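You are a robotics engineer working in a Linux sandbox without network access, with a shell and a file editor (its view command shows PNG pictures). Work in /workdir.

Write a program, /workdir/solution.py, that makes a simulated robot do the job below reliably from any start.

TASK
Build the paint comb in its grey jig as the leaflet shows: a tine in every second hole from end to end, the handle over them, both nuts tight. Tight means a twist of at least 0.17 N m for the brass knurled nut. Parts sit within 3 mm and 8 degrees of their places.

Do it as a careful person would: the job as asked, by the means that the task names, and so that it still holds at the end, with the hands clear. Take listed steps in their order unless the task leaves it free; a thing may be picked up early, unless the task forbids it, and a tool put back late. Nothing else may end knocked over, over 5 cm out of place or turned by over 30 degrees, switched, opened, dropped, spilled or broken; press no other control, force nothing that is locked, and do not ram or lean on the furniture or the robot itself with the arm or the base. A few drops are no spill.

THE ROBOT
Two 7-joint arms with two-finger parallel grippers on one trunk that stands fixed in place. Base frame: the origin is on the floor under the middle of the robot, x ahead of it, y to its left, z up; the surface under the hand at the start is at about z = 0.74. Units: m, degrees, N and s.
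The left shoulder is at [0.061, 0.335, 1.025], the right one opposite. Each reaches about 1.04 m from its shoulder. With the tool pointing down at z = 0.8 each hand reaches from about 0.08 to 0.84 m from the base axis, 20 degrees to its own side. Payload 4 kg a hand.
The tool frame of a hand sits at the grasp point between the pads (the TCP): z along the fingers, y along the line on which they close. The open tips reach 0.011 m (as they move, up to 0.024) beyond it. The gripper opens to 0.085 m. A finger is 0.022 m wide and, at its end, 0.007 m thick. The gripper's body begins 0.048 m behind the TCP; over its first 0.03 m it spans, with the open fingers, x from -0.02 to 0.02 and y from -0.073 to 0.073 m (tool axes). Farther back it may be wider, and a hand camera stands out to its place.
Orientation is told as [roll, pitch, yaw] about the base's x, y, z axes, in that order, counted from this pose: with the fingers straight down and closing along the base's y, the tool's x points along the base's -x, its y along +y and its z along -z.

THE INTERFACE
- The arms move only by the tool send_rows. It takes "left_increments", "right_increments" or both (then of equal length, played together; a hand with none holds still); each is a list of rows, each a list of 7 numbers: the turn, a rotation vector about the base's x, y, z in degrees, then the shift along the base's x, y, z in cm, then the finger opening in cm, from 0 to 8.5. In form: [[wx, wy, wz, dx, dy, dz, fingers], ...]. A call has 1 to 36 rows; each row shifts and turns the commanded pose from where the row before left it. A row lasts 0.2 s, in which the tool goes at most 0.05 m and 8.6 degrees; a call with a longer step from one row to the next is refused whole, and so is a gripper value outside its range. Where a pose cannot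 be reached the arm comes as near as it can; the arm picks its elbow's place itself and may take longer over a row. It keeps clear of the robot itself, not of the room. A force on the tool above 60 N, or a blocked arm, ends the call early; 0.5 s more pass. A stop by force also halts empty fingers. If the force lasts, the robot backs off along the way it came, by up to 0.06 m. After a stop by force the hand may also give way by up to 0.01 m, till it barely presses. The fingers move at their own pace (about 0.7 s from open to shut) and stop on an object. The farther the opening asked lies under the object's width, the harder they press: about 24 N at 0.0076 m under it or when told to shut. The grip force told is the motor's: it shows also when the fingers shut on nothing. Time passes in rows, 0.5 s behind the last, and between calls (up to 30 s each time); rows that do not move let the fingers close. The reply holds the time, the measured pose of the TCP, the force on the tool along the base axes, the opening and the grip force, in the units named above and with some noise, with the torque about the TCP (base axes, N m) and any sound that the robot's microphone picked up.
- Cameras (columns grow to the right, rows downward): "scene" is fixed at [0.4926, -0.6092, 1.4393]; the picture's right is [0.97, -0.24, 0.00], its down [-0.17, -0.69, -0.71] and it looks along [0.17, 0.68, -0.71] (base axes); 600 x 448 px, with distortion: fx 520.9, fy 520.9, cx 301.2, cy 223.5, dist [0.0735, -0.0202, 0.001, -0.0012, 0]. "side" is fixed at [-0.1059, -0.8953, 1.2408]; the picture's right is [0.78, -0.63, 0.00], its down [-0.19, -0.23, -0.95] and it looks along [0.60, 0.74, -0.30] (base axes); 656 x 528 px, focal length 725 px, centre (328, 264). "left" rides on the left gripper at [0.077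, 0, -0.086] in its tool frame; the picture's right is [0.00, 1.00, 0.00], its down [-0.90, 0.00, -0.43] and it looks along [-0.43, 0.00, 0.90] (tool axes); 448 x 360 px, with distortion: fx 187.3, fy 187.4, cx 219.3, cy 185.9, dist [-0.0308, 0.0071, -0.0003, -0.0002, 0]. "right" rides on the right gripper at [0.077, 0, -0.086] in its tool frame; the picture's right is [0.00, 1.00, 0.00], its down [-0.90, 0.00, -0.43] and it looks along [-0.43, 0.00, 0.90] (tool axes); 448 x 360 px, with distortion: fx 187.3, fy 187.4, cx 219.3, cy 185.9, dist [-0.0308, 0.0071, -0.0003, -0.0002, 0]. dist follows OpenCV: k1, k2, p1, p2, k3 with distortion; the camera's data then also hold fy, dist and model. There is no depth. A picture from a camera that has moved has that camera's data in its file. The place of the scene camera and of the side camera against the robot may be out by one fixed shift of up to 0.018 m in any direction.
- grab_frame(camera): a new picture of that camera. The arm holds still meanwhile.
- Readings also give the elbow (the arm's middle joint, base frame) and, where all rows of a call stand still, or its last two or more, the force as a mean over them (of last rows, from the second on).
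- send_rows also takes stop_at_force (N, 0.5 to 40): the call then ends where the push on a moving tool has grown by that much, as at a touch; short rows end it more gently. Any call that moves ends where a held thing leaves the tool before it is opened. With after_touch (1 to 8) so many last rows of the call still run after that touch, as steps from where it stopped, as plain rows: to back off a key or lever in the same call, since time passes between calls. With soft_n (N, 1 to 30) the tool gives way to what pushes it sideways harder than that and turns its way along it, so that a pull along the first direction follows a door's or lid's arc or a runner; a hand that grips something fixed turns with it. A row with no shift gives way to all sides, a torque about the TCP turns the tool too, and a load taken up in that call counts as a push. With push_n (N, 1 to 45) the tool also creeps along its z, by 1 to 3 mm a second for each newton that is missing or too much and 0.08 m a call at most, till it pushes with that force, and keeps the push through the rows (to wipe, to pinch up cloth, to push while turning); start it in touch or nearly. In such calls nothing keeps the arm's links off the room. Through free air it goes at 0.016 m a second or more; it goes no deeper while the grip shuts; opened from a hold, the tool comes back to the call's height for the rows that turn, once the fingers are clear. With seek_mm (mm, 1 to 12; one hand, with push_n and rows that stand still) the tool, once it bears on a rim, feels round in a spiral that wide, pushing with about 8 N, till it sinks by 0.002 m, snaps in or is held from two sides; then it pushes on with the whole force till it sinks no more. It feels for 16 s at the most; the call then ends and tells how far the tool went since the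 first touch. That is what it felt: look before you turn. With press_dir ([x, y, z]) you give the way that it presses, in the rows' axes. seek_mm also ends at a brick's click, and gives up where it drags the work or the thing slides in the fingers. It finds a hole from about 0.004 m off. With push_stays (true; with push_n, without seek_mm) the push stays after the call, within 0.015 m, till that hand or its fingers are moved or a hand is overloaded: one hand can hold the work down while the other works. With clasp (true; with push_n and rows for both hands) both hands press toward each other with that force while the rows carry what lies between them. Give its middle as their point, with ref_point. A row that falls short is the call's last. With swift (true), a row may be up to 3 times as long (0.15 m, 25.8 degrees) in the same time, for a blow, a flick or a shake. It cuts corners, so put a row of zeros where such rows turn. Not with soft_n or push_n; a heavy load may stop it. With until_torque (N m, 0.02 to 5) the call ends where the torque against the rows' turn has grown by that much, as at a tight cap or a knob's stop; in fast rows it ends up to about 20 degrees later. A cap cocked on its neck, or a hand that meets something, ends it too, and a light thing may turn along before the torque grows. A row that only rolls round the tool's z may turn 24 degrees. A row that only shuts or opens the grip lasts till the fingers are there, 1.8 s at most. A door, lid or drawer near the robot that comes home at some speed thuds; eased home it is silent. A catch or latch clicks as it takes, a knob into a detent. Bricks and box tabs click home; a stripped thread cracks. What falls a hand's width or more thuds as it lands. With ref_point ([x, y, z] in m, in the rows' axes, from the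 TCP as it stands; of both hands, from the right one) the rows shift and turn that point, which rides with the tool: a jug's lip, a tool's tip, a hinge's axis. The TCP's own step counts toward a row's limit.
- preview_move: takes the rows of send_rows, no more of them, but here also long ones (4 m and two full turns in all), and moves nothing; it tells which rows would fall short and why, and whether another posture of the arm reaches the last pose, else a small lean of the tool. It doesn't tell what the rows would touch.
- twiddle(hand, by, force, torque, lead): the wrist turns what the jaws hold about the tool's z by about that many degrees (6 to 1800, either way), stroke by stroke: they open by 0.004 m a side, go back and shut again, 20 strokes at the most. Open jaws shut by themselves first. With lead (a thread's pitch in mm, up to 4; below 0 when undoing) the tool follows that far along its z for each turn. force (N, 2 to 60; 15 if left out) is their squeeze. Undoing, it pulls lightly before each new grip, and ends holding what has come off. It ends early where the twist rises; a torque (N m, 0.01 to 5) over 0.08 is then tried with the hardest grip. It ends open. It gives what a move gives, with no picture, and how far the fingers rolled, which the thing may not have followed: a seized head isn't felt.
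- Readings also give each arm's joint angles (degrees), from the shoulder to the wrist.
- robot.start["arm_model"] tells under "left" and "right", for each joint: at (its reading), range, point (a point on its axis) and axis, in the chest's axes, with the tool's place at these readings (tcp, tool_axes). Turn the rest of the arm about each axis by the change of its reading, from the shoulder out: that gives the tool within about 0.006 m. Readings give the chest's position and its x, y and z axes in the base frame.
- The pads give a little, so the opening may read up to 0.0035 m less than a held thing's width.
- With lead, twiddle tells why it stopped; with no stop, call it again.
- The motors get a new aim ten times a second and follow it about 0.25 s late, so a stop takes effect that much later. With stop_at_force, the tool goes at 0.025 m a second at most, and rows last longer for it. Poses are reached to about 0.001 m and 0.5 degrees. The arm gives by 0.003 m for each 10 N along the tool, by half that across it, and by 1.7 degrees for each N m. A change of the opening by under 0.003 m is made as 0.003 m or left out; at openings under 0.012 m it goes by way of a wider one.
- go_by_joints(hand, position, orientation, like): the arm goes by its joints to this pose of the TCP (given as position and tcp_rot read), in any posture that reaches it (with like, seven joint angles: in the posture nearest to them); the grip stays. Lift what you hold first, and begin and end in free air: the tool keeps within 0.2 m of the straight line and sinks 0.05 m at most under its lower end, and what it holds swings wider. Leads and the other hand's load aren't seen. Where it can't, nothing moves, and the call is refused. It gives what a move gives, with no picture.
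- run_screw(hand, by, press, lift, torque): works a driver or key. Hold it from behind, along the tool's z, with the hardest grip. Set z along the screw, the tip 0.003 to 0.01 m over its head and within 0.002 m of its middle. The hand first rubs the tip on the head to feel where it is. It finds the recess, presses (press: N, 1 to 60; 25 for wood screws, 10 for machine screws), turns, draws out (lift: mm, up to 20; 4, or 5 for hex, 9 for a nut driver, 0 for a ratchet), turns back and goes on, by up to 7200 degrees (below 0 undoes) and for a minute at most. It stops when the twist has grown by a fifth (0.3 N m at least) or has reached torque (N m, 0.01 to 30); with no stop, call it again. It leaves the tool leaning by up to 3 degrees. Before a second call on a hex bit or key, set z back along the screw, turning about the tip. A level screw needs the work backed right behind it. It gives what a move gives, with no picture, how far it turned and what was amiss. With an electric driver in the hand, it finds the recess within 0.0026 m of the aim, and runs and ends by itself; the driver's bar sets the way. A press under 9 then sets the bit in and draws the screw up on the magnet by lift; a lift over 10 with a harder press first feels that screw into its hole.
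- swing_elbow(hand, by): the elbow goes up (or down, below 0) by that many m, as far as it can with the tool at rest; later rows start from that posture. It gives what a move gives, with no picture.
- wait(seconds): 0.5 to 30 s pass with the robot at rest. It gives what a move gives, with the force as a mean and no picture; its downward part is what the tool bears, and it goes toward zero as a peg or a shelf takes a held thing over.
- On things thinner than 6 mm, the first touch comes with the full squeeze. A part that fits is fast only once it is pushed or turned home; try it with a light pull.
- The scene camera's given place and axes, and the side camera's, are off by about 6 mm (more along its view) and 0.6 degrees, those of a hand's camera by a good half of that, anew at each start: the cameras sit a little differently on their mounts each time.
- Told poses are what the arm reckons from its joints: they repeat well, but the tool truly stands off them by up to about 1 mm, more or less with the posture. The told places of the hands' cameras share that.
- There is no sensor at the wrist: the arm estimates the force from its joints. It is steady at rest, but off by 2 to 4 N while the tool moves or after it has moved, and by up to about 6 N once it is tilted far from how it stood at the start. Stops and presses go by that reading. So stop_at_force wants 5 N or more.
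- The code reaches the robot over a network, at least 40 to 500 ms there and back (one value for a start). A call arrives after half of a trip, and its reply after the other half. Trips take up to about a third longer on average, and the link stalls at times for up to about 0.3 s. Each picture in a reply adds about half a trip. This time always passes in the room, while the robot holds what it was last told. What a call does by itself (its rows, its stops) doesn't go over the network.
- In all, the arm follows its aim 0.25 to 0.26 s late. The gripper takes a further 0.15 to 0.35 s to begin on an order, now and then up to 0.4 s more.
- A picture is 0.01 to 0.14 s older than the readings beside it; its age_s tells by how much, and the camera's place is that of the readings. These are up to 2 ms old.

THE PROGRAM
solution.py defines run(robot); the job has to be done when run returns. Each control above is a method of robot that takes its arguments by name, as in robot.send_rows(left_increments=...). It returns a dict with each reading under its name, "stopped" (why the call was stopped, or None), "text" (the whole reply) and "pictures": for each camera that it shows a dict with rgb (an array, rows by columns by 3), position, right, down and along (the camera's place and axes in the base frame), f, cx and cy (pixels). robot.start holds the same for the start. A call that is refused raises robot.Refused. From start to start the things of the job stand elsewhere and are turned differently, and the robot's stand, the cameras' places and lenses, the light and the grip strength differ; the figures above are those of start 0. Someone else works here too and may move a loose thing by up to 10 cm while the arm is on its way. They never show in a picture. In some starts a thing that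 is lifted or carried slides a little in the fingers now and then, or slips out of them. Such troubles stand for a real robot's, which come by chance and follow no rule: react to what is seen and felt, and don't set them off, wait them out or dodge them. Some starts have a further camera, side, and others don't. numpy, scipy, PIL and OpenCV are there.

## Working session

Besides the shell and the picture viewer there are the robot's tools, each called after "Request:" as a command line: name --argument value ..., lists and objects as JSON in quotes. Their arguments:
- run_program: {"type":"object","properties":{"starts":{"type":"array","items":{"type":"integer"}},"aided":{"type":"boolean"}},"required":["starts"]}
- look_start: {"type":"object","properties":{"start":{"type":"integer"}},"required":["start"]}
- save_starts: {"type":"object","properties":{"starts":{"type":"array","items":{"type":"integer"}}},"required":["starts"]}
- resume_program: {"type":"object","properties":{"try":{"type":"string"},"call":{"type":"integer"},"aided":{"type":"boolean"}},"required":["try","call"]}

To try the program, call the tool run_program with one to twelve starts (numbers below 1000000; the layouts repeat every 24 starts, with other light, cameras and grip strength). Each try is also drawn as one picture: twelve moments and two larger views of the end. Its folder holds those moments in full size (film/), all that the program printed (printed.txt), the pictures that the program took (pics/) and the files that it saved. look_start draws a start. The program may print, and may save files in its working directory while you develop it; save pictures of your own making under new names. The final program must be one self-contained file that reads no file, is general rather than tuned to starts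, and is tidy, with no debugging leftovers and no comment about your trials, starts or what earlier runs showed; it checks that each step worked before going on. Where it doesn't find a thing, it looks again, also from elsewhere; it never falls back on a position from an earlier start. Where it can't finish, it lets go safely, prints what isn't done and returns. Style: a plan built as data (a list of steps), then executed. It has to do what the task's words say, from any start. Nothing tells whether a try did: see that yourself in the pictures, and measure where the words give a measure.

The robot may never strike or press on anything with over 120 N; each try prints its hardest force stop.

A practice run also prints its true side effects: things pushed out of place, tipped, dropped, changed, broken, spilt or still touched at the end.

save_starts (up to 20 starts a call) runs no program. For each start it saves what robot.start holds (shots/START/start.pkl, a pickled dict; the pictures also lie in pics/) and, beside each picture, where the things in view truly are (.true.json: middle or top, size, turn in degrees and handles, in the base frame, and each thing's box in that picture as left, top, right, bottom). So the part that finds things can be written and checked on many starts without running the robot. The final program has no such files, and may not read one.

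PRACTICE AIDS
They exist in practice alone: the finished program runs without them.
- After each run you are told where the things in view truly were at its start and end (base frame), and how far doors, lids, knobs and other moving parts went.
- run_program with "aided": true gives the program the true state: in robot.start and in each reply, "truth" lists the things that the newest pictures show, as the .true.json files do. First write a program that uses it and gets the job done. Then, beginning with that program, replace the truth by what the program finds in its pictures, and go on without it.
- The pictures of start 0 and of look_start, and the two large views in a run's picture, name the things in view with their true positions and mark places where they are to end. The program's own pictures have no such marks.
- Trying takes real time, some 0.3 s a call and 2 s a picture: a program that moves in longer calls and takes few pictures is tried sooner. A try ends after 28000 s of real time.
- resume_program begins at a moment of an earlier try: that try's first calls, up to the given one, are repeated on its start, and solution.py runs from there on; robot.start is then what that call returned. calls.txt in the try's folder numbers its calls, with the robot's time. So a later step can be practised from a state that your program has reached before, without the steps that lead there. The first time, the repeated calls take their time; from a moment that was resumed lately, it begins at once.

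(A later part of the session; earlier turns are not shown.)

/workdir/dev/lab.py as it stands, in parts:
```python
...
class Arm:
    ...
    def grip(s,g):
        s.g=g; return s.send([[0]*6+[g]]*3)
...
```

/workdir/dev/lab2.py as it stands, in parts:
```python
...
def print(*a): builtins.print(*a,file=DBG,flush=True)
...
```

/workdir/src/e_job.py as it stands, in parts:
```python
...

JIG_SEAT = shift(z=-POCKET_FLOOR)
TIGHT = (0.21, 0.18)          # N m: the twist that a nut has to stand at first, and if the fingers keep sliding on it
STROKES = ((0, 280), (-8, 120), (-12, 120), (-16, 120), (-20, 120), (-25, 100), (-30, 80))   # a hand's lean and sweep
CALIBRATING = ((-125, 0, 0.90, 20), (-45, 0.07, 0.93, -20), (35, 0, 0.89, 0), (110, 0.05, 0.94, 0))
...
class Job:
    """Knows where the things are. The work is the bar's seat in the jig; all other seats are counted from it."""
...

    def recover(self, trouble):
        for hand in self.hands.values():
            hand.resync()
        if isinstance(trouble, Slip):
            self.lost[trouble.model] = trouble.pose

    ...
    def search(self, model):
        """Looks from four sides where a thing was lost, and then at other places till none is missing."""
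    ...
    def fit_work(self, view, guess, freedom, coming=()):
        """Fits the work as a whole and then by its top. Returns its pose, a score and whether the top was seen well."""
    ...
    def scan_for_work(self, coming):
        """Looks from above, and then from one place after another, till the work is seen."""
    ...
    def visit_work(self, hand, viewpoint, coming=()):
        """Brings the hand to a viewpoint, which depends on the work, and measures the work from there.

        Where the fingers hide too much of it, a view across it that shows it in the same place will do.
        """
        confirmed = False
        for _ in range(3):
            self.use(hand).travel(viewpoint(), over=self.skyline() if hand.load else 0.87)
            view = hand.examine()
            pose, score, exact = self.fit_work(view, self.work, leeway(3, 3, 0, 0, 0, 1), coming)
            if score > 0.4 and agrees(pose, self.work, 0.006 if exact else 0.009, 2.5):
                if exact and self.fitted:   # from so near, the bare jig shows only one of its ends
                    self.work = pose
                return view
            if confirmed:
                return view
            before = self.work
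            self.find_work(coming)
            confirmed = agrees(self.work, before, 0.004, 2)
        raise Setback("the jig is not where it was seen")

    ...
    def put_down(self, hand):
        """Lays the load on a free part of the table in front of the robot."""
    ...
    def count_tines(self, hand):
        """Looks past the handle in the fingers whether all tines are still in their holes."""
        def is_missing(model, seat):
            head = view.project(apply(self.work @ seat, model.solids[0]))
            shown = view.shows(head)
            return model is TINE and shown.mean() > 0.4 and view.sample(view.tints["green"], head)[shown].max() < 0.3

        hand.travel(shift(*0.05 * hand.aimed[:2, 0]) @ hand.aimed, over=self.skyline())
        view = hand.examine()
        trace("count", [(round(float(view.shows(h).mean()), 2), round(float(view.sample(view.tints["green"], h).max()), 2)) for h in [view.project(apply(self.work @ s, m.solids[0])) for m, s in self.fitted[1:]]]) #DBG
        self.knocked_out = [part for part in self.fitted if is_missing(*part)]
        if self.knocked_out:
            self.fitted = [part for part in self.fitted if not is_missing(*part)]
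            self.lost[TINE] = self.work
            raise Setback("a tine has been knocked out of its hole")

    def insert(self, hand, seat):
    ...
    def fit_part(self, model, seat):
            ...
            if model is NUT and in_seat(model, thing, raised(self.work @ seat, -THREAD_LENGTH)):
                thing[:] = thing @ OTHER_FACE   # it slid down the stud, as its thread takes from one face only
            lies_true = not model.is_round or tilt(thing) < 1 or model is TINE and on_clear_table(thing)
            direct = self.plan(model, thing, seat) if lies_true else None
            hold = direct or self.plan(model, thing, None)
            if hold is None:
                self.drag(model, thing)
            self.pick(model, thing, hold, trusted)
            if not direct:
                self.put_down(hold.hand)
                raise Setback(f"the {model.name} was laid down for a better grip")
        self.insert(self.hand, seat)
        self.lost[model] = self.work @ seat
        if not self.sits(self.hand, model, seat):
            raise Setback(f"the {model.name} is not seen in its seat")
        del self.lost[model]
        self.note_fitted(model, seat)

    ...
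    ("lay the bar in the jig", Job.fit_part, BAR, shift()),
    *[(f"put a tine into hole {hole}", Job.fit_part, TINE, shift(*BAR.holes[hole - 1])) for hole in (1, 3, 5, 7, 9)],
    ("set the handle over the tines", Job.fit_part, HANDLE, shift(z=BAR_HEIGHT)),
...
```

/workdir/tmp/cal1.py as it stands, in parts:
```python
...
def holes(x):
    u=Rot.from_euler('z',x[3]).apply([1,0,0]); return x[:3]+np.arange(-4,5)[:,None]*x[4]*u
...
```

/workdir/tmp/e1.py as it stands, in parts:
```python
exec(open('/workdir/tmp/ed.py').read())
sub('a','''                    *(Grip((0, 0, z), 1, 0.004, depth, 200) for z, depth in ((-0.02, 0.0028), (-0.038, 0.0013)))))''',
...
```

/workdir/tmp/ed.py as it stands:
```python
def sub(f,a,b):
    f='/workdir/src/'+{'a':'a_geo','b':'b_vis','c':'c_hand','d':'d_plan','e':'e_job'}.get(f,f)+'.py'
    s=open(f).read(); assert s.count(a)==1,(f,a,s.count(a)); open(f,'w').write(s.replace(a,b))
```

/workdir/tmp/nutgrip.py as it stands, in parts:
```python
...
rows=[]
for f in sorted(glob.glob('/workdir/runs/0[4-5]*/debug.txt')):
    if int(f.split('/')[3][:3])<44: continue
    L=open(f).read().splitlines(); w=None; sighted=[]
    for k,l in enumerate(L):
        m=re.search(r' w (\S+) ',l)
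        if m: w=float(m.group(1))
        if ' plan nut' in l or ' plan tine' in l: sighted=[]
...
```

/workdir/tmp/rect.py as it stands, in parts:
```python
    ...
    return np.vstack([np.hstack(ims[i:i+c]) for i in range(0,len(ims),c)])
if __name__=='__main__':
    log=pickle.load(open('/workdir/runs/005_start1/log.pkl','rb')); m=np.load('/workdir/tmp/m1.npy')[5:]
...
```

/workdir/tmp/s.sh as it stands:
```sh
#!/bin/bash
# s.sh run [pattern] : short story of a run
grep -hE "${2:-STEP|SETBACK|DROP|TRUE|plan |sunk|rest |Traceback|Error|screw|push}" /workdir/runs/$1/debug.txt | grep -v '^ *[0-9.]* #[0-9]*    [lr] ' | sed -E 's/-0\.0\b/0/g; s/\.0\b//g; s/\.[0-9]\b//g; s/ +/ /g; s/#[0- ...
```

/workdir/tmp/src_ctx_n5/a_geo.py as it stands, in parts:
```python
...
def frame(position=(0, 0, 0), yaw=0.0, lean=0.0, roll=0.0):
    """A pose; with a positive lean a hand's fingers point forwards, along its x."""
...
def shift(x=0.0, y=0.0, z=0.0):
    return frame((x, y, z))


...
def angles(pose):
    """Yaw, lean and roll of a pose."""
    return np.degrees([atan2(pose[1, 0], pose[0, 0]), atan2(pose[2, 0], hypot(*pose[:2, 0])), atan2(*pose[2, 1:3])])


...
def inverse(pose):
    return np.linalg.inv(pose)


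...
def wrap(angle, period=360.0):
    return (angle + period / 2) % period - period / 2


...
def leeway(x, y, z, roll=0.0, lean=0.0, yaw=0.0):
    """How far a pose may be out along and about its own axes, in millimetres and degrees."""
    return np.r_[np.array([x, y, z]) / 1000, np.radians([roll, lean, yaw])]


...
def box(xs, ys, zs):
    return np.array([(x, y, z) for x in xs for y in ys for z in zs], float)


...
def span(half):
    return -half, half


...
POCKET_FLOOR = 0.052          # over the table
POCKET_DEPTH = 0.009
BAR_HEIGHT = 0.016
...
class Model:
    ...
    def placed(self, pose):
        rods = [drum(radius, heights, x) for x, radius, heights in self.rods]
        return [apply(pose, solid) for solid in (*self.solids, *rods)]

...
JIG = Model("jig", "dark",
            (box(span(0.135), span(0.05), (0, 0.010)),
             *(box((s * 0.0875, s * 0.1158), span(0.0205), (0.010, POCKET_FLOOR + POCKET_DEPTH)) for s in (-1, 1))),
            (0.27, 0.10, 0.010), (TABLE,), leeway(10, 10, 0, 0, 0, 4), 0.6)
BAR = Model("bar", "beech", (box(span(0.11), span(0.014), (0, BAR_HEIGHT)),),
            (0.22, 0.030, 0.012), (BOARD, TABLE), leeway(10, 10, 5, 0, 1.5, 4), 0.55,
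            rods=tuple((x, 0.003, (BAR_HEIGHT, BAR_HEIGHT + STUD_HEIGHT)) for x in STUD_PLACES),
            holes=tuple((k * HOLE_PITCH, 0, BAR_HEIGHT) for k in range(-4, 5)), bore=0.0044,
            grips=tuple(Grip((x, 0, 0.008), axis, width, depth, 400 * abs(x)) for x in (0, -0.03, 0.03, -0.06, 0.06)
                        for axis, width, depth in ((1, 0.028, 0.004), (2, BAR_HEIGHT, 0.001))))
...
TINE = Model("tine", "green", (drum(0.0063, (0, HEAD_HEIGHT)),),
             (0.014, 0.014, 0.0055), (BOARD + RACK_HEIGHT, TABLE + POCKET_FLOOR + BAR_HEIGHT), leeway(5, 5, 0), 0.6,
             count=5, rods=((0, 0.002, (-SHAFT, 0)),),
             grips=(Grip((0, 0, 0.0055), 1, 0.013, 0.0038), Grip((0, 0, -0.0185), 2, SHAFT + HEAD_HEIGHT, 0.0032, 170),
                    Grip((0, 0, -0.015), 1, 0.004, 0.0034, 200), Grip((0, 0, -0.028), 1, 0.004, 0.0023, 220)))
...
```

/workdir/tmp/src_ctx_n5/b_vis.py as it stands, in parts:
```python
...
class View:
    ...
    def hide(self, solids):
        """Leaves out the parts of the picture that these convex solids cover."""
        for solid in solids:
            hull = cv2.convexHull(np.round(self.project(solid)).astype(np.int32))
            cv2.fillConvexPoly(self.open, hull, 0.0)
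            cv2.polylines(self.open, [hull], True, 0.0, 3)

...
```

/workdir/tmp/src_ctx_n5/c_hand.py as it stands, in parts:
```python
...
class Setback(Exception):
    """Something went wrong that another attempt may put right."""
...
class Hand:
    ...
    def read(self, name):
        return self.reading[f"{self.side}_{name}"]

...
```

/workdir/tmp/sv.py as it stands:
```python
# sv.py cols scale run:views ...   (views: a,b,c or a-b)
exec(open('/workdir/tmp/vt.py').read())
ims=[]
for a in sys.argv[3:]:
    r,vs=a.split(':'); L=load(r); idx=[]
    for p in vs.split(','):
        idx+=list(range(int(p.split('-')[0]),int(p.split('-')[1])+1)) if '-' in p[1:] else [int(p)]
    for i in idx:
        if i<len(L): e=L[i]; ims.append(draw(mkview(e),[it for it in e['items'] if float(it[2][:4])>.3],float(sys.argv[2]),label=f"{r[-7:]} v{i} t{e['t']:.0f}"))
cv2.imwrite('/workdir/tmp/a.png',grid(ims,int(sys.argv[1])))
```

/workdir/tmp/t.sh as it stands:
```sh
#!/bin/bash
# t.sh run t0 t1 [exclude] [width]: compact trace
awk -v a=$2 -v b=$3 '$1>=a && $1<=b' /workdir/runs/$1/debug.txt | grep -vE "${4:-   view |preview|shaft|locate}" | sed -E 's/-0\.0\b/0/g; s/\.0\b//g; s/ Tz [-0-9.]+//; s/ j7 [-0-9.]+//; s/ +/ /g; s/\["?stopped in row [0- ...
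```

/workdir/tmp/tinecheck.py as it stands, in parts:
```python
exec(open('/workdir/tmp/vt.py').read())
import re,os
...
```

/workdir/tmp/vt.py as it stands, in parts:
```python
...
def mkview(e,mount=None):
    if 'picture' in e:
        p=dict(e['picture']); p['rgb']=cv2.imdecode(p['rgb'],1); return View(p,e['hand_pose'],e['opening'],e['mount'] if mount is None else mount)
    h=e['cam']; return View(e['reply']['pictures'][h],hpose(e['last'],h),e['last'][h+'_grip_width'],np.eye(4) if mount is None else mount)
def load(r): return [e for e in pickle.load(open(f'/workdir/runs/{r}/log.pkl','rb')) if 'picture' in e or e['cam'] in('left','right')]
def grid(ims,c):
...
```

```bash
cd /workdir && sed -i 's/r. w (\\S+) ./r" w ([0-9.]+) "/' tmp/nutgrip.py && python tmp/nutgrip.py
```

```text
nut 141 widths (array([0.0239, 0.024 , 0.0241, 0.0243, 0.0244, 0.0245, 0.0247, 0.0248,
       0.0249, 0.025 , 0.0264, 0.0265]), array([10, 13,  7, 10, 23, 15,  9, 43,  7,  2,  1,  1]))
held [ 0  0  1  1  4 12 22 21 23 18 39] sighted [ 7  0  1  2  0  2  2 15 26 55 31]
   045_start722 630.0 0.024 [1.0, 0.93] (0.52, '(2.0 0.4 -28.2|0.0 10.1 0.0)') 1 
   045_start723 351.1 0.0245 [1.0, 0.54] (0.71, '(2.8 -0.0 -28.6|0.0 9.9 -0.0)') 1 
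   045_start726 498.1 0.024 [1.0, 0.87] (0.49, '(7.9 -0.4 -28.1|-0.0 20.3 -0.0)') 1 
   045_start732 410.3 0.0245 [0.92, 0.0] (1.0, '(-0.5 0.2 -24.4|-0.0 -0.6 0.0)') 1 
   045_start733 649.3 0.0248 [1.0, 0.97] (0.77, '(0.4 -0.1 -25.7|-0.0 -0.1 0.0)') 3 its stud the nut is not seen in its seat
   048_start978 345.5 0.0249 [1.0, 0.93] (0.48, '(6.8 0.3 -27.4|-0.0 20.1 -0.0)') 3 
   048_start981 379.5 0.0248 [1.0, 0.0] (1.0, '(-0.1 0.1 -26.5|0.0 0.2 0.0)') 1 
   049_start15 761.2 0.0248 [1.0, 0.0] (1.0, '(0.1 0.1 -24.8|0.0 -0.2 0.0)') 1 
   049_start4 994.1 0.0265 [0.43, 0.3] (0.43, '(7.7 1.9 -34.8|0.0 14.9 0.0)') 16 stud the nut slipped out of the fingers 
   049_start9 1277.3 0.0247 [0.73, 0.91] (0.87, '(0.7 -0.1 -26.2|0.0 -0.1 -0.0)') 0 stud the nut slipped out of the fingers 
   050_start12 681.6 0.0244 [1.0, 0.0] (1.0, '(-0.7 0.1 -24.6|-0.0 0.0 0.0)') 1 
   050_start13 974.3 0.0243 [0.95, 0.93] (0.86, '(0.3 0.6 -25.2|0.0 0.0 0.0)') 2 stud the nut slipped out of the fingers 
   050_start15 476.7 0.0244 [1.0, 0.0] (0.75, '(2.4 -0.3 -28.4|-0.0 9.8 -0.0)') 1 
   050_start21 554.3 0.0248 [0.9, 0.36] (1.0, '(0.5 -0.3 -24.3|0.0 -0.1 0.0)') 3 
   050_start3 674.7 0.0248 [0.9, 0.0] (1.0, '(-0.8 0.7 -25.3|-0.0 -0.4 -0.0)') 1 
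   050_start3 717.6 0.0248 [1.0, 0.94] (0.49, '(5.6 0.1 -29.2|-0.0 15.1 0.0)') 1 
   050_start7 786.6 0.0244 [1.0, 0.97] (0.61, '(3.0 0.1 -27.9|0.0 10.2 0.0)') 2 stud the nut slipped out of the fingers 
   050_start8 528.1 0.0247 [1.0, 1.0] (1.0, '(12.4 0.4 -28.8|0.0 34.9 -0.0)') 1 ts stud the nut is not seen in its seat 
   053_start1203 470.8 0.0247 [1.0, 0.52] (1.0, '(0.0 -0.3 -25.9|0.0 -0.4 0.0)') 2 
   053_start1203 672.9 0.0247 [1.0, 0.93] (0.51, '(5.8 0.0 -28.7|0.0 15.3 0.0)') 1 
   053_start1205 557.8 0.024 [1.0, 0.95] (0.54, '(8.7 0.2 -28.2|-0.0 24.9 -0.0)') 1 
   053_start1206 729.8 0.0239 [1.0, 0.88] (0.38, '(7.9 0.1 -28.1|0.0 20.0 0.0)') 1 
   053_start1228 687.9 0.0243 [1.0, 0.97] (0.65, '(2.8 0.4 -28.9|-0.0 9.9 -0.0)') 24 s stud the nut did not go into its seat 
   055_start1212 401.0 0.0245 [1.0, 0.0] (1.0, '(-1.1 0.6 -24.1|0.0 -0.6 0.0)') 1 
   055_start1213 356.8 0.0248 [1.0, 0.94] (0.51, '(2.0 -1.1 -28.7|0.0 10.2 0.0)') 3 
   055_start1215 336.8 0.0239 [1.0, 0.96] (1.0, '(12.3 -0.0 -30.5|0.0 30.0 0.0)') 1 ts stud the nut is not seen in its seat 
   055_start1218 319.7 0.0248 [1.0, 1.0] (0.54, '(5.4 0.4 -26.1|-0.0 15.2 -0.0)') 1 
   055_start1219 684.1 0.024 [1.0, 0.93] (0.5, '(0.1 0.9 -24.7|-0.0 -0.0 -0.0)') 4 
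   055_start1220 351.3 0.0264 [0.46, 0.33] (0.28, '(0.3 -1.3 -19.5|0.0 5.1 0.0)') 0 stud the nut slipped out of the fingers 
tine 379 widths (array([0.0122, 0.0123, 0.0124, 0.0125, 0.0126, 0.0127, 0.0128, 0.0129,
       0.013 , 0.0132]), array([ 10,  24,  35,  26,   6,  85, 100,  78,  12,   3]))
   049_start4 690.3 0.0122 [0.94, 0.86] (0.39, '(3.7 0.0 -27.5|0.0 -44.4 0.0)') 1 hole 9 the tine is not seen in its seat 
   049_start7 523.2 0.0127 [1.0, 0.92] (0.58, '(3.5 0.3 -27.3|0.0 -44.4 0.0)') 1 hole 9 the tine is not seen in its seat 
   049_start9 861.4 0.0127 [1.0, 0.86] (0.47, '(2.1 -0.0 -27.6|0.0 -49.3 -0.0)') 29 hole 9 the tine is not seen in its seat 
   050_start12 556.3 0.0128 [1.0, 0.86] (0.3, '(4.8 0.0 -26.0|0.0 -44.6 0.0)') 1 hole 9 the tine is not seen in its seat 
   050_start7 618.9 0.0127 [1.0, 0.82] (0.37, '(3.7 0.0 -26.2|0.0 -44.3 0.0)') 1 hole 9 the tine is not seen in its seat 
   053_start1200 434.0 0.0128 [1.0, 0.86] (0.23, '(5.3 0.0 -27.0|0.0 -44.7 0.0)') 1 hole 9 the tine is not seen in its seat 
   053_start1205 338.6 0.0123 [1.0, 1.0] (0.63, '(-1.0 0.5 -28.2|0.0 49.7 0.0)') 1 hole 9 the tine is not seen in its seat 
   053_start1208 222.7 0.0127 [1.0, 0.82] (0.37, '(0.2 -0.2 -28.2|-0.0 5.1 -0.0)') 13 
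   054_start13 381.6 0.0125 [1.0, 0.86] (0.7, '(4.7 0.1 -27.3|0.0 -39.3 0.0)') 8 s the handle slipped out of the fingers 
   054_start17 475.3 0.0124 [1.0, 0.86] (0.23, '(3.3 0.0 -26.4|0.0 -44.0 0.0)') 1 nes the handle is not where it was seen 
   054_start21 544.0 0.0129 [1.0, 0.76] (0.27, '(3.3 0.0 -27.8|0.0 -49.5 0.0)') 22 e tines the tine has to be gripped anew 
   054_start5 805.8 0.0129 [1.0, 1.0] (1.0, '(-4.8 0.6 -26.6|0.0 49.5 -0.0)') 1 nes the handle is not where it was seen 
   055_start1217 118.1 0.0132 [1.0, 1.0] (0.87, '(-0.1 0.5 -27.6|-0.0 4.8 -0.0)') 5 
```

```bash
cd /workdir && grep -h -B2 "not seen in its seat" runs/04[4-9]*/debug.txt runs/05*/debug.txt | grep -E "sits|work" | cut -c1-130 | sed -E 's/-0\.0/0/g'; bash tmp/s.sh 055_start1215 "STEP|SETBACK|plan |sunk|rest |sits|stock|drag|held|stopped|sighted" 150 | awk '/STEP 10/{p=1} /STEP 11/{p=0} p'; bash tmp/s.sh 055_start1221 "STEP|SETBACK|plan |sunk|rest |sits|stock|drag|held|stopped|sighted" 150 | awk '/STEP 10/{p=1} p'
```

```text
 679.3 #347 sits nut (-0.5 -0.3 -5.1|0.0 0.0 0.0) 0.88
 700.5 #358 work (726.5 104.3 792.0|-89.7 0.0 0.0) 0.66 0.94 (-4.1 0.3 0.0|0 0.0 0.0)
 700.5 #358 sits tine (5.0 0.5 0.0|0.0 0.0 0.0) 0.7
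 533.7 #283 work (727.1 104.1 792.0|-89.5 0.0 0.0) 0.8 1.0 (-3.6 0.4 0.0|0.0 0.0 0.0)
 533.7 #283 sits tine (4.9 0.0 0.0|0 0.0 0.0) 0.63
1041.9 #646 work (679.4 254.3 792.0|-90.1 0.0 0.0) 0.75 0.94 (2.9 0.1 0.0|-0.1 0.0 0.0)
1041.9 #646 sits tine (3.9 0.1 0.0|0.0 0.0 0.0) 0.76
 565.4 #343 work (626.5 104.4 792.0|-89.6 0.0 0.0) 0.79 0.99 (-5.6 -0.9 0.0|0.4 0.0 0.0)
 565.4 #343 sits tine (5.6 -0.1 0.0|0.0 0.0 0.0) 0.67
 629.3 #314 work (728.5 105.6 792.0|-89.5 0.0 0.0) 0.73 0.93 (-5.3 0.4 0.0|0 0.0 0.0)
 629.3 #314 sits tine (6.7 -0.7 0.0|0 0.0 0.0) 0.7
 542.5 #342 sits nut (-1.3 0.4 -3.7|0.0 0.0 0.0) 1.0
 444.1 #251 work (628.7 54.3 792.0|-90.1 0.0 0.0) 0.71 0.93 (-3.2 1.0 0.0|0.3 0.0 0.0)
 444.1 #251 sits tine (5.6 0.3 0.0|0.0 0.0 0.0) 0.63
 347.4 #226 work (667.6 64.7 792.0|-13.3 0.0 0.0) 0.66 0.65 (0.5 -0.2 0.0|0.6 0.0 0.0)
 347.4 #226 sits tine (0 0.0 0.0|0 0.0 0.0) 0.0
 351.7 #217 sits nut (-4.5 2.4 1.2|0 0.0 0.0) 0.55
 279 STEP 10 set the first nut on its stud
 279 plan nut (722 -174 749|0 0 0) 33 (left, (719 -172 777|150 -25 0))
 283 sighted nut (722 -174 749|150 0 0) 1 off (-0 -0 -0|0 0 0)
 287 sighted nut (722 -174 749|150 0 0) 0 off (0 0 0|0 0 0)
 294 !! the fingers did not shut on the nut 
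 313 stock nut [(791 -160 749|0 0 0), (622 -178 749|0 0 0)] 
 313 plan nut (791 -160 749|0 0 0) 40 (right, (787 -161 777|-165 -30 0))
 319 sighted nut (792 -160 749|-165 0 0) 1 off (-0 -0 -0|0 0 0)
 324 sighted nut (791 -160 749|-165 0 0) 0.96 off (0 0 0|0 0 0)
 333 held nut (0 0 -2|0 0 0) 1 abs (12 0 -30|0 30 0)
 339 sunk nut 0
 351 sits nut (-4 2 1|0 0 0) 0.55
 351 !! the nut is not seen in its seat 
 370 stock nut [(678 245 836|-138 48 17), (622 -178 749|0 0 0)] 
 370 plan nut (678 245 836|-138 48 17) relay 31 (left, (681 251 861|64 -5 0))
 374 sighted nut (678 245 836|64 -50 0) 0.58 off (-0 -0 0|0 0 0)
 378 sighted nut (678 245 836|64 -50 0) 0.62 off (-0 0 0|0 0 0)
 385 rest (400 150 742|135 -10 0) (408 142 765|135 35 0)
 390 !! the nut was laid down for a better grip 
 407 stock nut [(401 151 740|0 0 0), (622 -178 749|0 0 0)] 
 407 plan nut (401 151 740|0 0 0) 2 (left, (401 151 766|165 0 0))
 412 sighted nut (401 151 740|165 0 0) 0 off (0 -0 0|0 0 0)
 417 sighted nut (401 151 740|165 0 0) 0.91 off (0 0 0|0 0 0)
 423 held nut (0 -0 0|0 0 0) 1 abs (-0 -0 -25|0 -0 0)
 428 sunk nut 0
 440 sits nut (-1 -1 0|0 0 0) 0.87
 314 STEP 10 set the first nut on its stud
 314 plan nut (581 -50 750|1 0 6) relay 9 (left, (581 -49 777|84 -5 0))
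 318 sighted nut (581 -49 750|84 6 0) 0.97 off (0 -0 0|0 0 0)
 323 sighted nut (581 -51 750|84 6 0) 1 off (-1 0 -0|0 0 0)
 330 rest (400 150 740|135 0 0) (396 153 766|135 -11 0)
 338 !! the nut was laid down for a better grip 
 354 stock nut [(400 150 740|0 0 0), (686 -150 749|0 0 0)] 
 354 plan nut (400 150 740|0 0 0) 2 (left, (400 150 766|165 0 0))
 359 sighted nut (399 151 740|165 0 0) 0.79 off (0 -0 0|0 0 0)
 363 sighted nut (399 151 740|165 0 0) 0.97 off (-0 0 0|0 0 0)
 369 held nut (0 -0 0|0 0 0) 0.95 abs (0 -0 -24|0 -0 0)
 372 sunk nut -0
 384 sits nut (0 -0 0|0 0 0) 0.92
 384 STEP 11 tighten the first nut
 538 sits nut (-0 0 0|0 0 0) 0.85
 538 STEP 12 set the second nut on its stud
 538 plan nut (686 -150 749|0 0 0) 7 (right, (686 -150 775|-120 0 0))
 545 sighted nut (686 -150 749|-120 0 0) 1 off (-0 0 0|0 0 0)
 549 sighted nut (685 -151 749|-120 0 0) 0.93 off (0 -0 0|0 0 0)
 554 held nut (0 0 -0|0 0 0) 0.89 abs (0 0 -26|0 -0 0)
 559 sunk nut -0
 574 sits nut (0 0 0|0 0 0) 0.87
 574 STEP 13 tighten the second nut
 720 sits nut (0 1 0|0 0 0) 0.82
```

```bash
cd /workdir && bash tmp/t.sh 054_start21 535 775 "xxx|preview" 150 | grep -E " (work|held|view|aim tine 0|sits)" | head -40; grep -n -B3 "aim tine 0" runs/049_start9/debug.txt | grep -A3 -B3 "861.4" | cut -c1-130
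```

```text
 536.4 #307 view 87
 536.4 #307 held tine (1.6 0.1 -1.4|0 0 0) 0.27 abs (4.5 0.1 -29|0 -49.5 0)
 536.4 #307 work (627.9 151.1 792|-90.7 0 0) 0.9 1 (-0.1 -0.6 0|1.3 0 0)
 536.4 #307 work (627.9 151.1 792|-90.7 0 0) 0.91 0.99 (-0.1 -0.6 0|0.1 0 0)
 536.4 #307 work (627.9 151.1 792|-90.7 0 0) 0.91 1 (0 0 0|0 0 0)
 542.1 #309 view 88
 542.1 #309 held tine (0 0 -1.6|0 0 0) 0.27 abs (3.3 0 -27.8|0 -49.5 0)
 542.1 #309 work (628.7 152.8 792|-90.6 0 0) 0.35 0.3 (-1.7 0.8 0|0.1 0 0)
 544 #310 aim tine 0 off (0.9 -0.2 43.9|0 -0.3 0)
 613.5 #357 view 89
 613.5 #357 held tine (0 0 -0.9|0 0 0) 0.32 abs (4.4 0 -26.9|0 -49.5 0)
 618.4 #359 view 90
 618.4 #359 held tine (0.4 0 -0.4|0 0 0) 0.4 abs (5.1 0 -26.9|0 -49.5 0)
 618.4 #359 work (627.9 151.1 792|-90.7 0 0) 0.92 1 (0 -0.1 0|1.3 0 0)
 618.4 #359 work (627.9 151.1 792|-90.7 0 0) 0.92 1 (0 -0.1 0|-0.1 0 0)
 618.4 #359 work (627.9 151.1 792|-90.7 0 0) 0.92 1 (0 0 0|0 0 0)
 623.8 #361 view 91
 623.8 #361 held tine (0 0 0|0 0 0) 0.4 abs (5.1 0 -26.3|0 -49.5 0)
 719.7 #421 view 92
 723.4 #423 view 93
 727.1 #425 view 94
 730.7 #427 view 95
 738.7 #430 view 96
 744.6 #434 view 97
 756 #441 view 98
 756 #441 held tine (0 -0.1 -2.3|0 0 0) 0.39 abs (2.5 -0.1 -26.8|0 -44.5 0)
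 756 #441 work (627.2 153.1 792|-90.7 0 0) 0.69 0.61 (-2 -0.7 0|0 0 0)
 759.3 #443 aim tine 0 off (0.4 -0.4 41.9|0.4 0 0.3)
 774.9 #454 view 99
 774.9 #454 work (626.9 152.5 792|-90.7 0 0) 0.72 0.67 (0.6 -0.3 0|0 0 0)
 774.9 #454 sits tine (-0.9 0.2 0|0 0 0) 1
--
796- 859.9 #516 held tine (0.0 -0.0 -1.4|-0.0 -0.0 0.0) 0.47 abs (2.1 -0.0 -27.6|0.0 -49.3 -0.0)
797- 859.9 #516 work (679.1 257.0 792.0|-90.1 0.0 0.0) 0.65 0.77 (0.6 -0.3 0.0|0.1 0.0 0.0)
798- 861.4 #517    l 3 (672.5 164.4 877.9|75.0 49.2 -0.3) e[-0.5 -0.6 -0.1 0.0 -0.3 -0.3] F [2.25, -1.28, 0.82] Tz 0.36 w 0.0127 2
799: 861.4 #517 aim tine 0 off (-1.2 0.3 42.9|-0.2 -0.1 -0.2)
```

```bash
cd /workdir && python tmp/sv.py 3 1.4 053_start1200:61,63,64 054_start21:88,91,98
```

```text
(no output)
```

View /workdir/tmp/a.png

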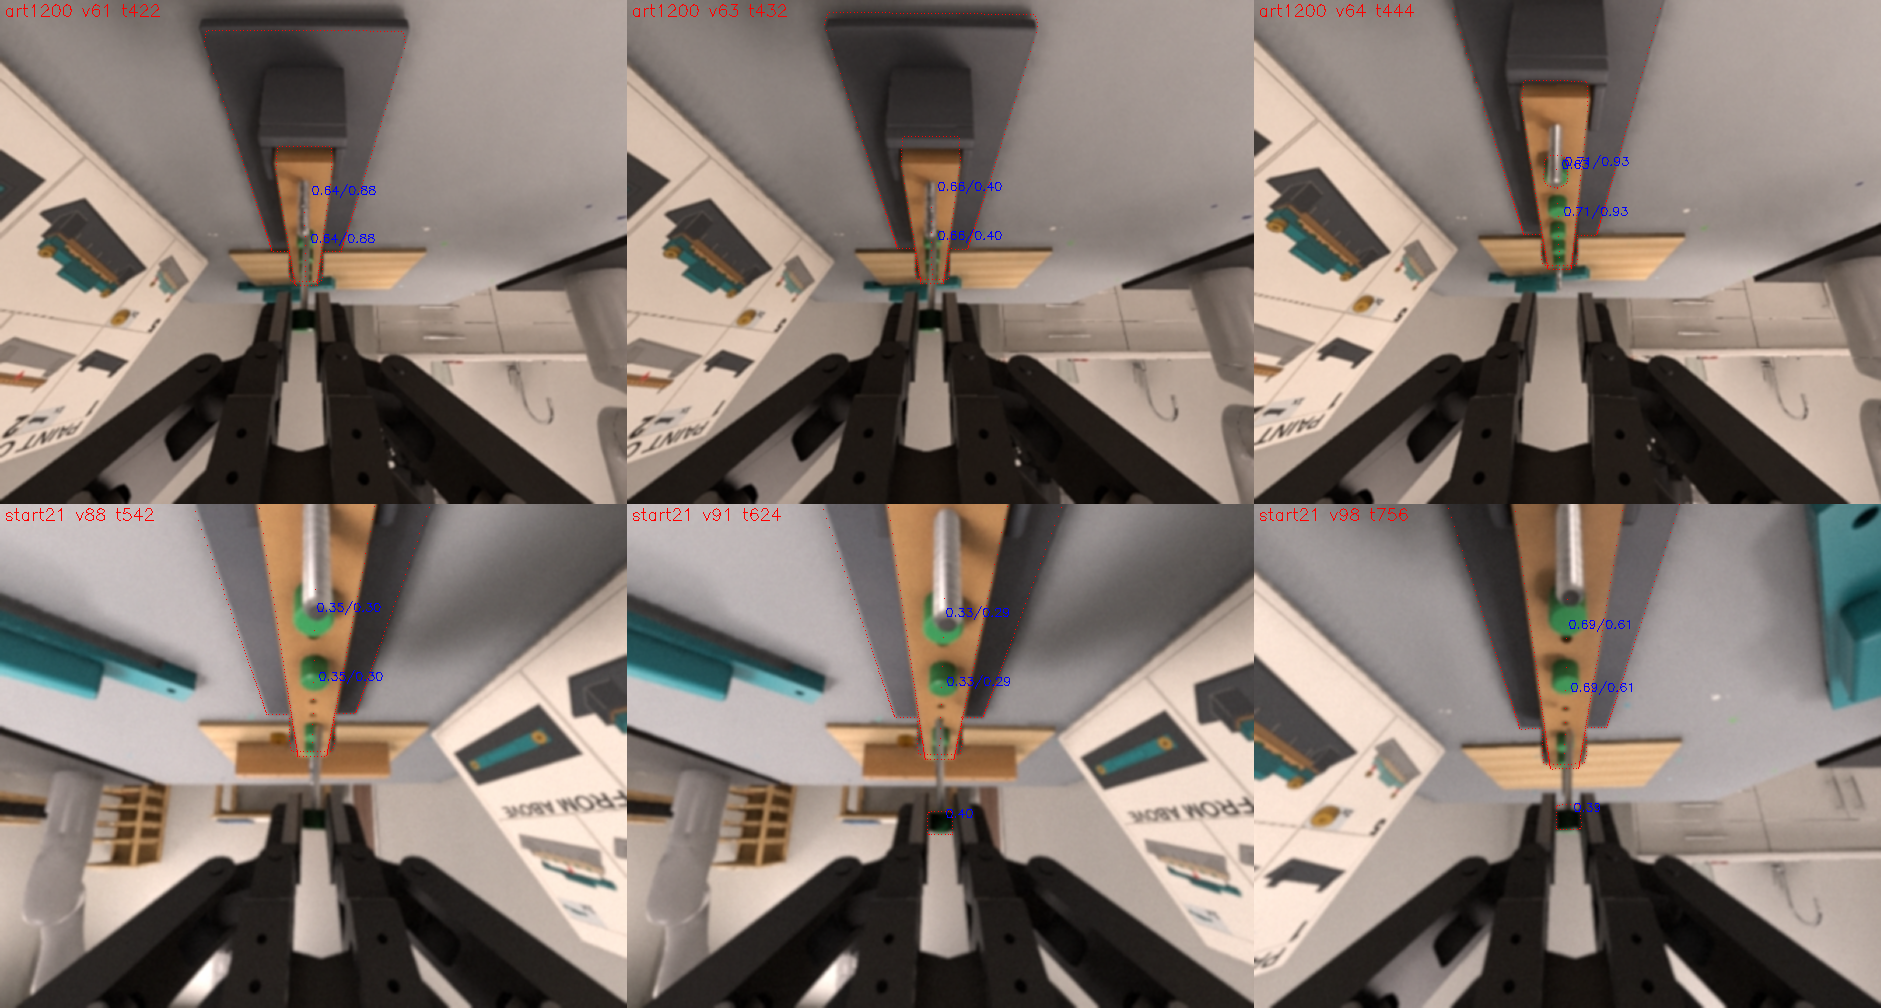

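```bash
cd /workdir && cat > tmp/seatedbar.py <<'E'
exec(open('/workdir/tmp/vt.py').read())
import re,os
from multiprocessing import Pool
SEATED=replace(BAR,solids=(box(span(0.11),span(0.014),(POCKET_DEPTH,BAR_HEIGHT)),box(span(0.0875),span(0.014),(0,BAR_HEIGHT))))
def one(d):
    r=d.split('/')[-1]; L=load(r); out=[]
    E=[(i,e) for i,e in enumerate(L) if e['step'].startswith('put a tine') and any(it[0]=='bar' and '/' in it[2] for it in e['items'])]
    good=[[it for it in e['items'] if it[0]=='bar'][-1] for i,e in E if abs(angles(e['hand_pose'])[1])<16]
    good=[it[1] for it in good if float(it[2].split('/')[1])>.7]
    if len(good)<3: return out
    ref=frame(np.median([g[:3,3] for g in good],0),angles(good[0])[0]+np.median([wrap(angles(g)[0]-angles(good[0])[0]) for g in good]))
    for i,e in E:
        v=mkview(e); hole=int(e['step'][-1]); row=[]
        held=[it for it in e['items'] if it[0]=='tine']
        job=Job.__new__(Job); job.fitted=[(BAR,shift())]+[(TINE,shift(*BAR.holes[h-1])) for h in range(1,hole,2)]
        coming=[]
        if e['opening']<0.0135 and held: v.hide(TINE.placed(held[0][1]))
        else: coming=[(TINE,shift(*BAR.holes[hole-1]))]
        for m in (BAR,SEATED):
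            job.long_parts=lambda:[(JIG,JIG_SEAT),(m,shift())]
            p,s,ex=job.fit_work(v,ref,leeway(3,3,0,0,0,1),coming); o=inverse(ref)@p
            row+=[o[0,3]*1e3,o[1,3]*1e3,s,ex]
        out.append((r,i,angles(e['hand_pose'])[1],*row))
    return out
if __name__=='__main__':
    ds=[d for d in sorted(glob.glob('/workdir/runs/049*')+glob.glob('/workdir/runs/05[035]*')) if os.path.exists(d+'/log.pkl')]
    with Pool(os.cpu_count()) as P: R=sum(P.map(one,ds),[])
    A=np.array([r[2:] for r in R],float)
    for lo,hi in((-90,-30),(-30,-8),(-8,8),(8,30),(30,90)):
        B=A[(A[:,0]>lo)&(A[:,0]<=hi)]
        for k,n in((1,'old'),(5,'new')):
            ex=B[:,k+3]>0
            print(lo,hi,len(B),n,'exact',ex.sum(),'|dx| 50/90/max',np.percentile(abs(B[ex,k]),(50,90,100)),'|dy|',np.percentile(abs(B[ex,k+1]),(50,90,100)),'score<.4',(B[:,k+2]<.4).sum(),'mean',B[:,k+2].mean().round(3))
    for r in R:
        if r[-1] and abs(r[-4])>2.5: print(r[0],r[1],np.array(r[2:],float))
E
nproc; time python tmp/seatedbar.py
```

```text
2
-90 -30 8 old exact 4 |dx| 50/90/max [0.24 0.32 0.34] |dy| [0.6  0.71 0.74] score<.4 4 mean 0.435
-90 -30 8 new exact 4 |dx| 50/90/max [0.24 0.33 0.34] |dy| [0.59 0.64 0.65] score<.4 4 mean 0.429
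-30 -8 208 old exact 208 |dx| 50/90/max [0.33 1.15 2.14] |dy| [0.28 0.92 2.73] score<.4 0 mean 0.896
-30 -8 208 new exact 208 |dx| 50/90/max [0.34 1.09 2.56] |dy| [0.27 0.9  2.8 ] score<.4 0 mean 0.896
-8 8 186 old exact 186 |dx| 50/90/max [0.27 1.07 2.76] |dy| [0.29 0.88 1.52] score<.4 0 mean 0.828
-8 8 186 new exact 186 |dx| 50/90/max [0.31 1.43 3.39] |dy| [0.29 0.89 1.52] score<.4 0 mean 0.809
8 30 1 old exact 1 |dx| 50/90/max [3.28 3.28 3.28] |dy| [1.34 1.34 1.34] score<.4 0 mean 0.975
8 30 1 new exact 1 |dx| 50/90/max [2.36 2.36 2.36] |dy| [1.34 1.34 1.34] score<.4 0 mean 0.954
30 90 32 old exact 26 |dx| 50/90/max [4.07 6.76 7.69] |dy| [0.44 1.14 1.39] score<.4 3 mean 0.627
30 90 32 new exact 24 |dx| 50/90/max [1.31 2.27 2.43] |dy| [0.55 1.14 1.47] score<.4 4 mean 0.651
049_start0 22 [-10.1   -1.94   0.     0.94   1.    -2.56  -0.01   0.76   1.  ]
053_start1203 37 [ 0.8   1.66 -0.66  0.95  1.    3.39 -0.62  0.65  1.  ]
053_start1203 38 [ 1.    1.75 -0.62  0.96  1.    3.34 -0.61  0.87  1.  ]
real	1m48.808s
user	3m29.993s
sys	0m2.927s
```

```bash
cd /workdir && python - <<'E'
import glob,re,numpy as np
W={}
for f in sorted(glob.glob('/workdir/runs/0[4-5]*/debug.txt')):
    if int(f.split('/')[3][:3])<44: continue
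    for l in open(f):
        m=re.search(r" w ([0-9.]+) ",l)
        if m: w=float(m.group(1))
        m=re.search(r'aim (bar|handle) 0',l)
        if m: W.setdefault(m.group(1),[]).append(w)
for k in W: print(k,np.unique(W[k],return_counts=True))
exec(open('/workdir/tmp/ed.py').read())
sub('e','''            if not direct:
                self.put_down(hold.hand)
''','''            if not direct or hold.hand.width > hold.grip.width + ASKEW:
                self.put_down(hold.hand)
''')
sub('e','''JIG_SEAT = shift(z=-POCKET_FLOOR)
''','''JIG_SEAT = shift(z=-POCKET_FLOOR)
ASKEW = 0.0011                # a thing that is so much wider than its grip sits askew in the fingers
''')
sub('e','''            pose, score, exact = self.fit_work(view, self.work, leeway(3, 3, 0, 0, 0, 1), coming)
''','''            pose, score, exact = self.fit_work(view, self.work, leeway(3, 3, 0, 0, 0, 1), coming)
            if hand.aim[4] > 25:            # from so low, the pocket's wall is taken for the end of the bar
                pose = pose @ shift(-(inverse(self.work) @ pose)[0, 3])
''')
sub('e','''                    continue
            self.scan_for_work(coming)
''','''                    continue
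                if self.fitted and not self.fitted[-1][0].is_round:
                    self.doubt(self.fitted[-1:])
            self.scan_for_work(coming)
''')
sub('e','''    def recover(self, trouble):''','''    def doubt(self, parts):
        """Has parts that were fitted looked for and, if they are out of their seats, fitted again."""
        self.fitted = [part for part in self.fitted if not any(part is other for other in parts)]
        self.knocked_out += parts
        self.lost[parts[0][0]] = self.work
        raise Setback(f"a {parts[0][0].name} is no longer seen in its seat")

    def recover(self, trouble):''')
sub('e','''        self.knocked_out = [part for part in self.fitted if is_missing(*part)]
        if self.knocked_out:
            self.fitted = [part for part in self.fitted if not is_missing(*part)]
            self.lost[TINE] = self.work
            raise Setback("a tine has been knocked out of its hole")
''','''        missing = [part for part in self.fitted if is_missing(*part)]
        if missing:
            self.doubt(missing)
''')
E
grep -c "" runs/055_start1220/calls.txt; sed -n 232,246p runs/055_start1220/calls.txt | cut -c1-150; bash tmp/t.sh 055_start1220 404 412 xxx 120
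```

```text
bar (array([0.0279, 0.028 , 0.0281, 0.0282, 0.0283, 0.0285]), array([20, 16, 32,  1,  1,  1]))
handle (array([0.0178, 0.0179, 0.018 , 0.0181, 0.0182]), array([ 2, 18, 40, 12,  2]))
654
232 401.4 s grab_frame
233 404.8 s send_rows
234 405.0 s grab_frame
235 408.4 s send_rows
236 408.6 s grab_frame
237 414.1 s send_rows
238 414.2 s grab_frame
239 415.9 s send_rows
240 417.1 s send_rows
241 419.6 s send_rows
242 419.9 s grab_frame
243 421.3 s send_rows
244 422.6 s send_rows
245 425.9 s send_rows
246 426.1 s grab_frame
 404.8 #233 l 13 (467.4 228.3 890.2|-157 0 -0.2) e[-0.6 0.3 0.2 0 0 -0.2] F [0 -1 0] w 0.0851 0.1 
 404.8 #234 view 64
 408.4 #235 l 13 (369.5 267.3 890.2|-67.1 -0.3 -0.2) e[-0.5 -0.7 0.2 -0.1 -0.3 -0.2] F [0 -3 0] w 0.0851 0 
 408.4 #236 view 65
 408.4 #236 locate nut [((399.2 200.3 740|0 0 0), (0.84))]
 408.4 #236 stock nut [(399.2 200.3 740|0 0 0), (625.2 -174.4 749|0 0 0)] 
 408.4 #236 plan nut (399.2 200.3 740|0 0 0) 2.4 (left, (399.2 200.3 766.4|165 0 0), (0, 0, 0.0055))
```

```bash
cd /workdir; ls; wc -l src/*.py; cat build.py
```

```text
build.py
dev
pics
runs
shots
solution.py
src
start0
tmp
  280 src/a_geo.py
  484 src/b_vis.py
  274 src/c_hand.py
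  148 src/d_plan.py
  680 src/e_job.py
 1866 total
"""build.py final | dev [stop=N] [resume=RUN:STEP]"""
import sys,pickle,glob
src=''.join(open(f).read() for f in sorted(glob.glob('/workdir/src/[a-z]_*.py')))
opt=dict(a.split('=') for a in sys.argv[2:])
if sys.argv[1]=='final':
    out=''.join(l for l in src.splitlines(True) if '#DBG' not in l)
else:
    res=None
    if 'resume' in opt:
        r,k=opt['resume'].split(':'); res=pickle.load(open(f'/workdir/runs/{r}/ckpt.pkl','rb'))[int(k)]; print('resume at call',res[1])
    out=src+open('/workdir/dev/dbg.py').read()+f"RESUME={res!r}\nSTOP_AT={opt.get('stop',99)}\n"+(open(opt['extra']).read() if 'extra' in opt else '')
open('/workdir/solution.py','w').write(out); compile(out,'solution.py','exec'); print(len(out.splitlines()),'lines')
```

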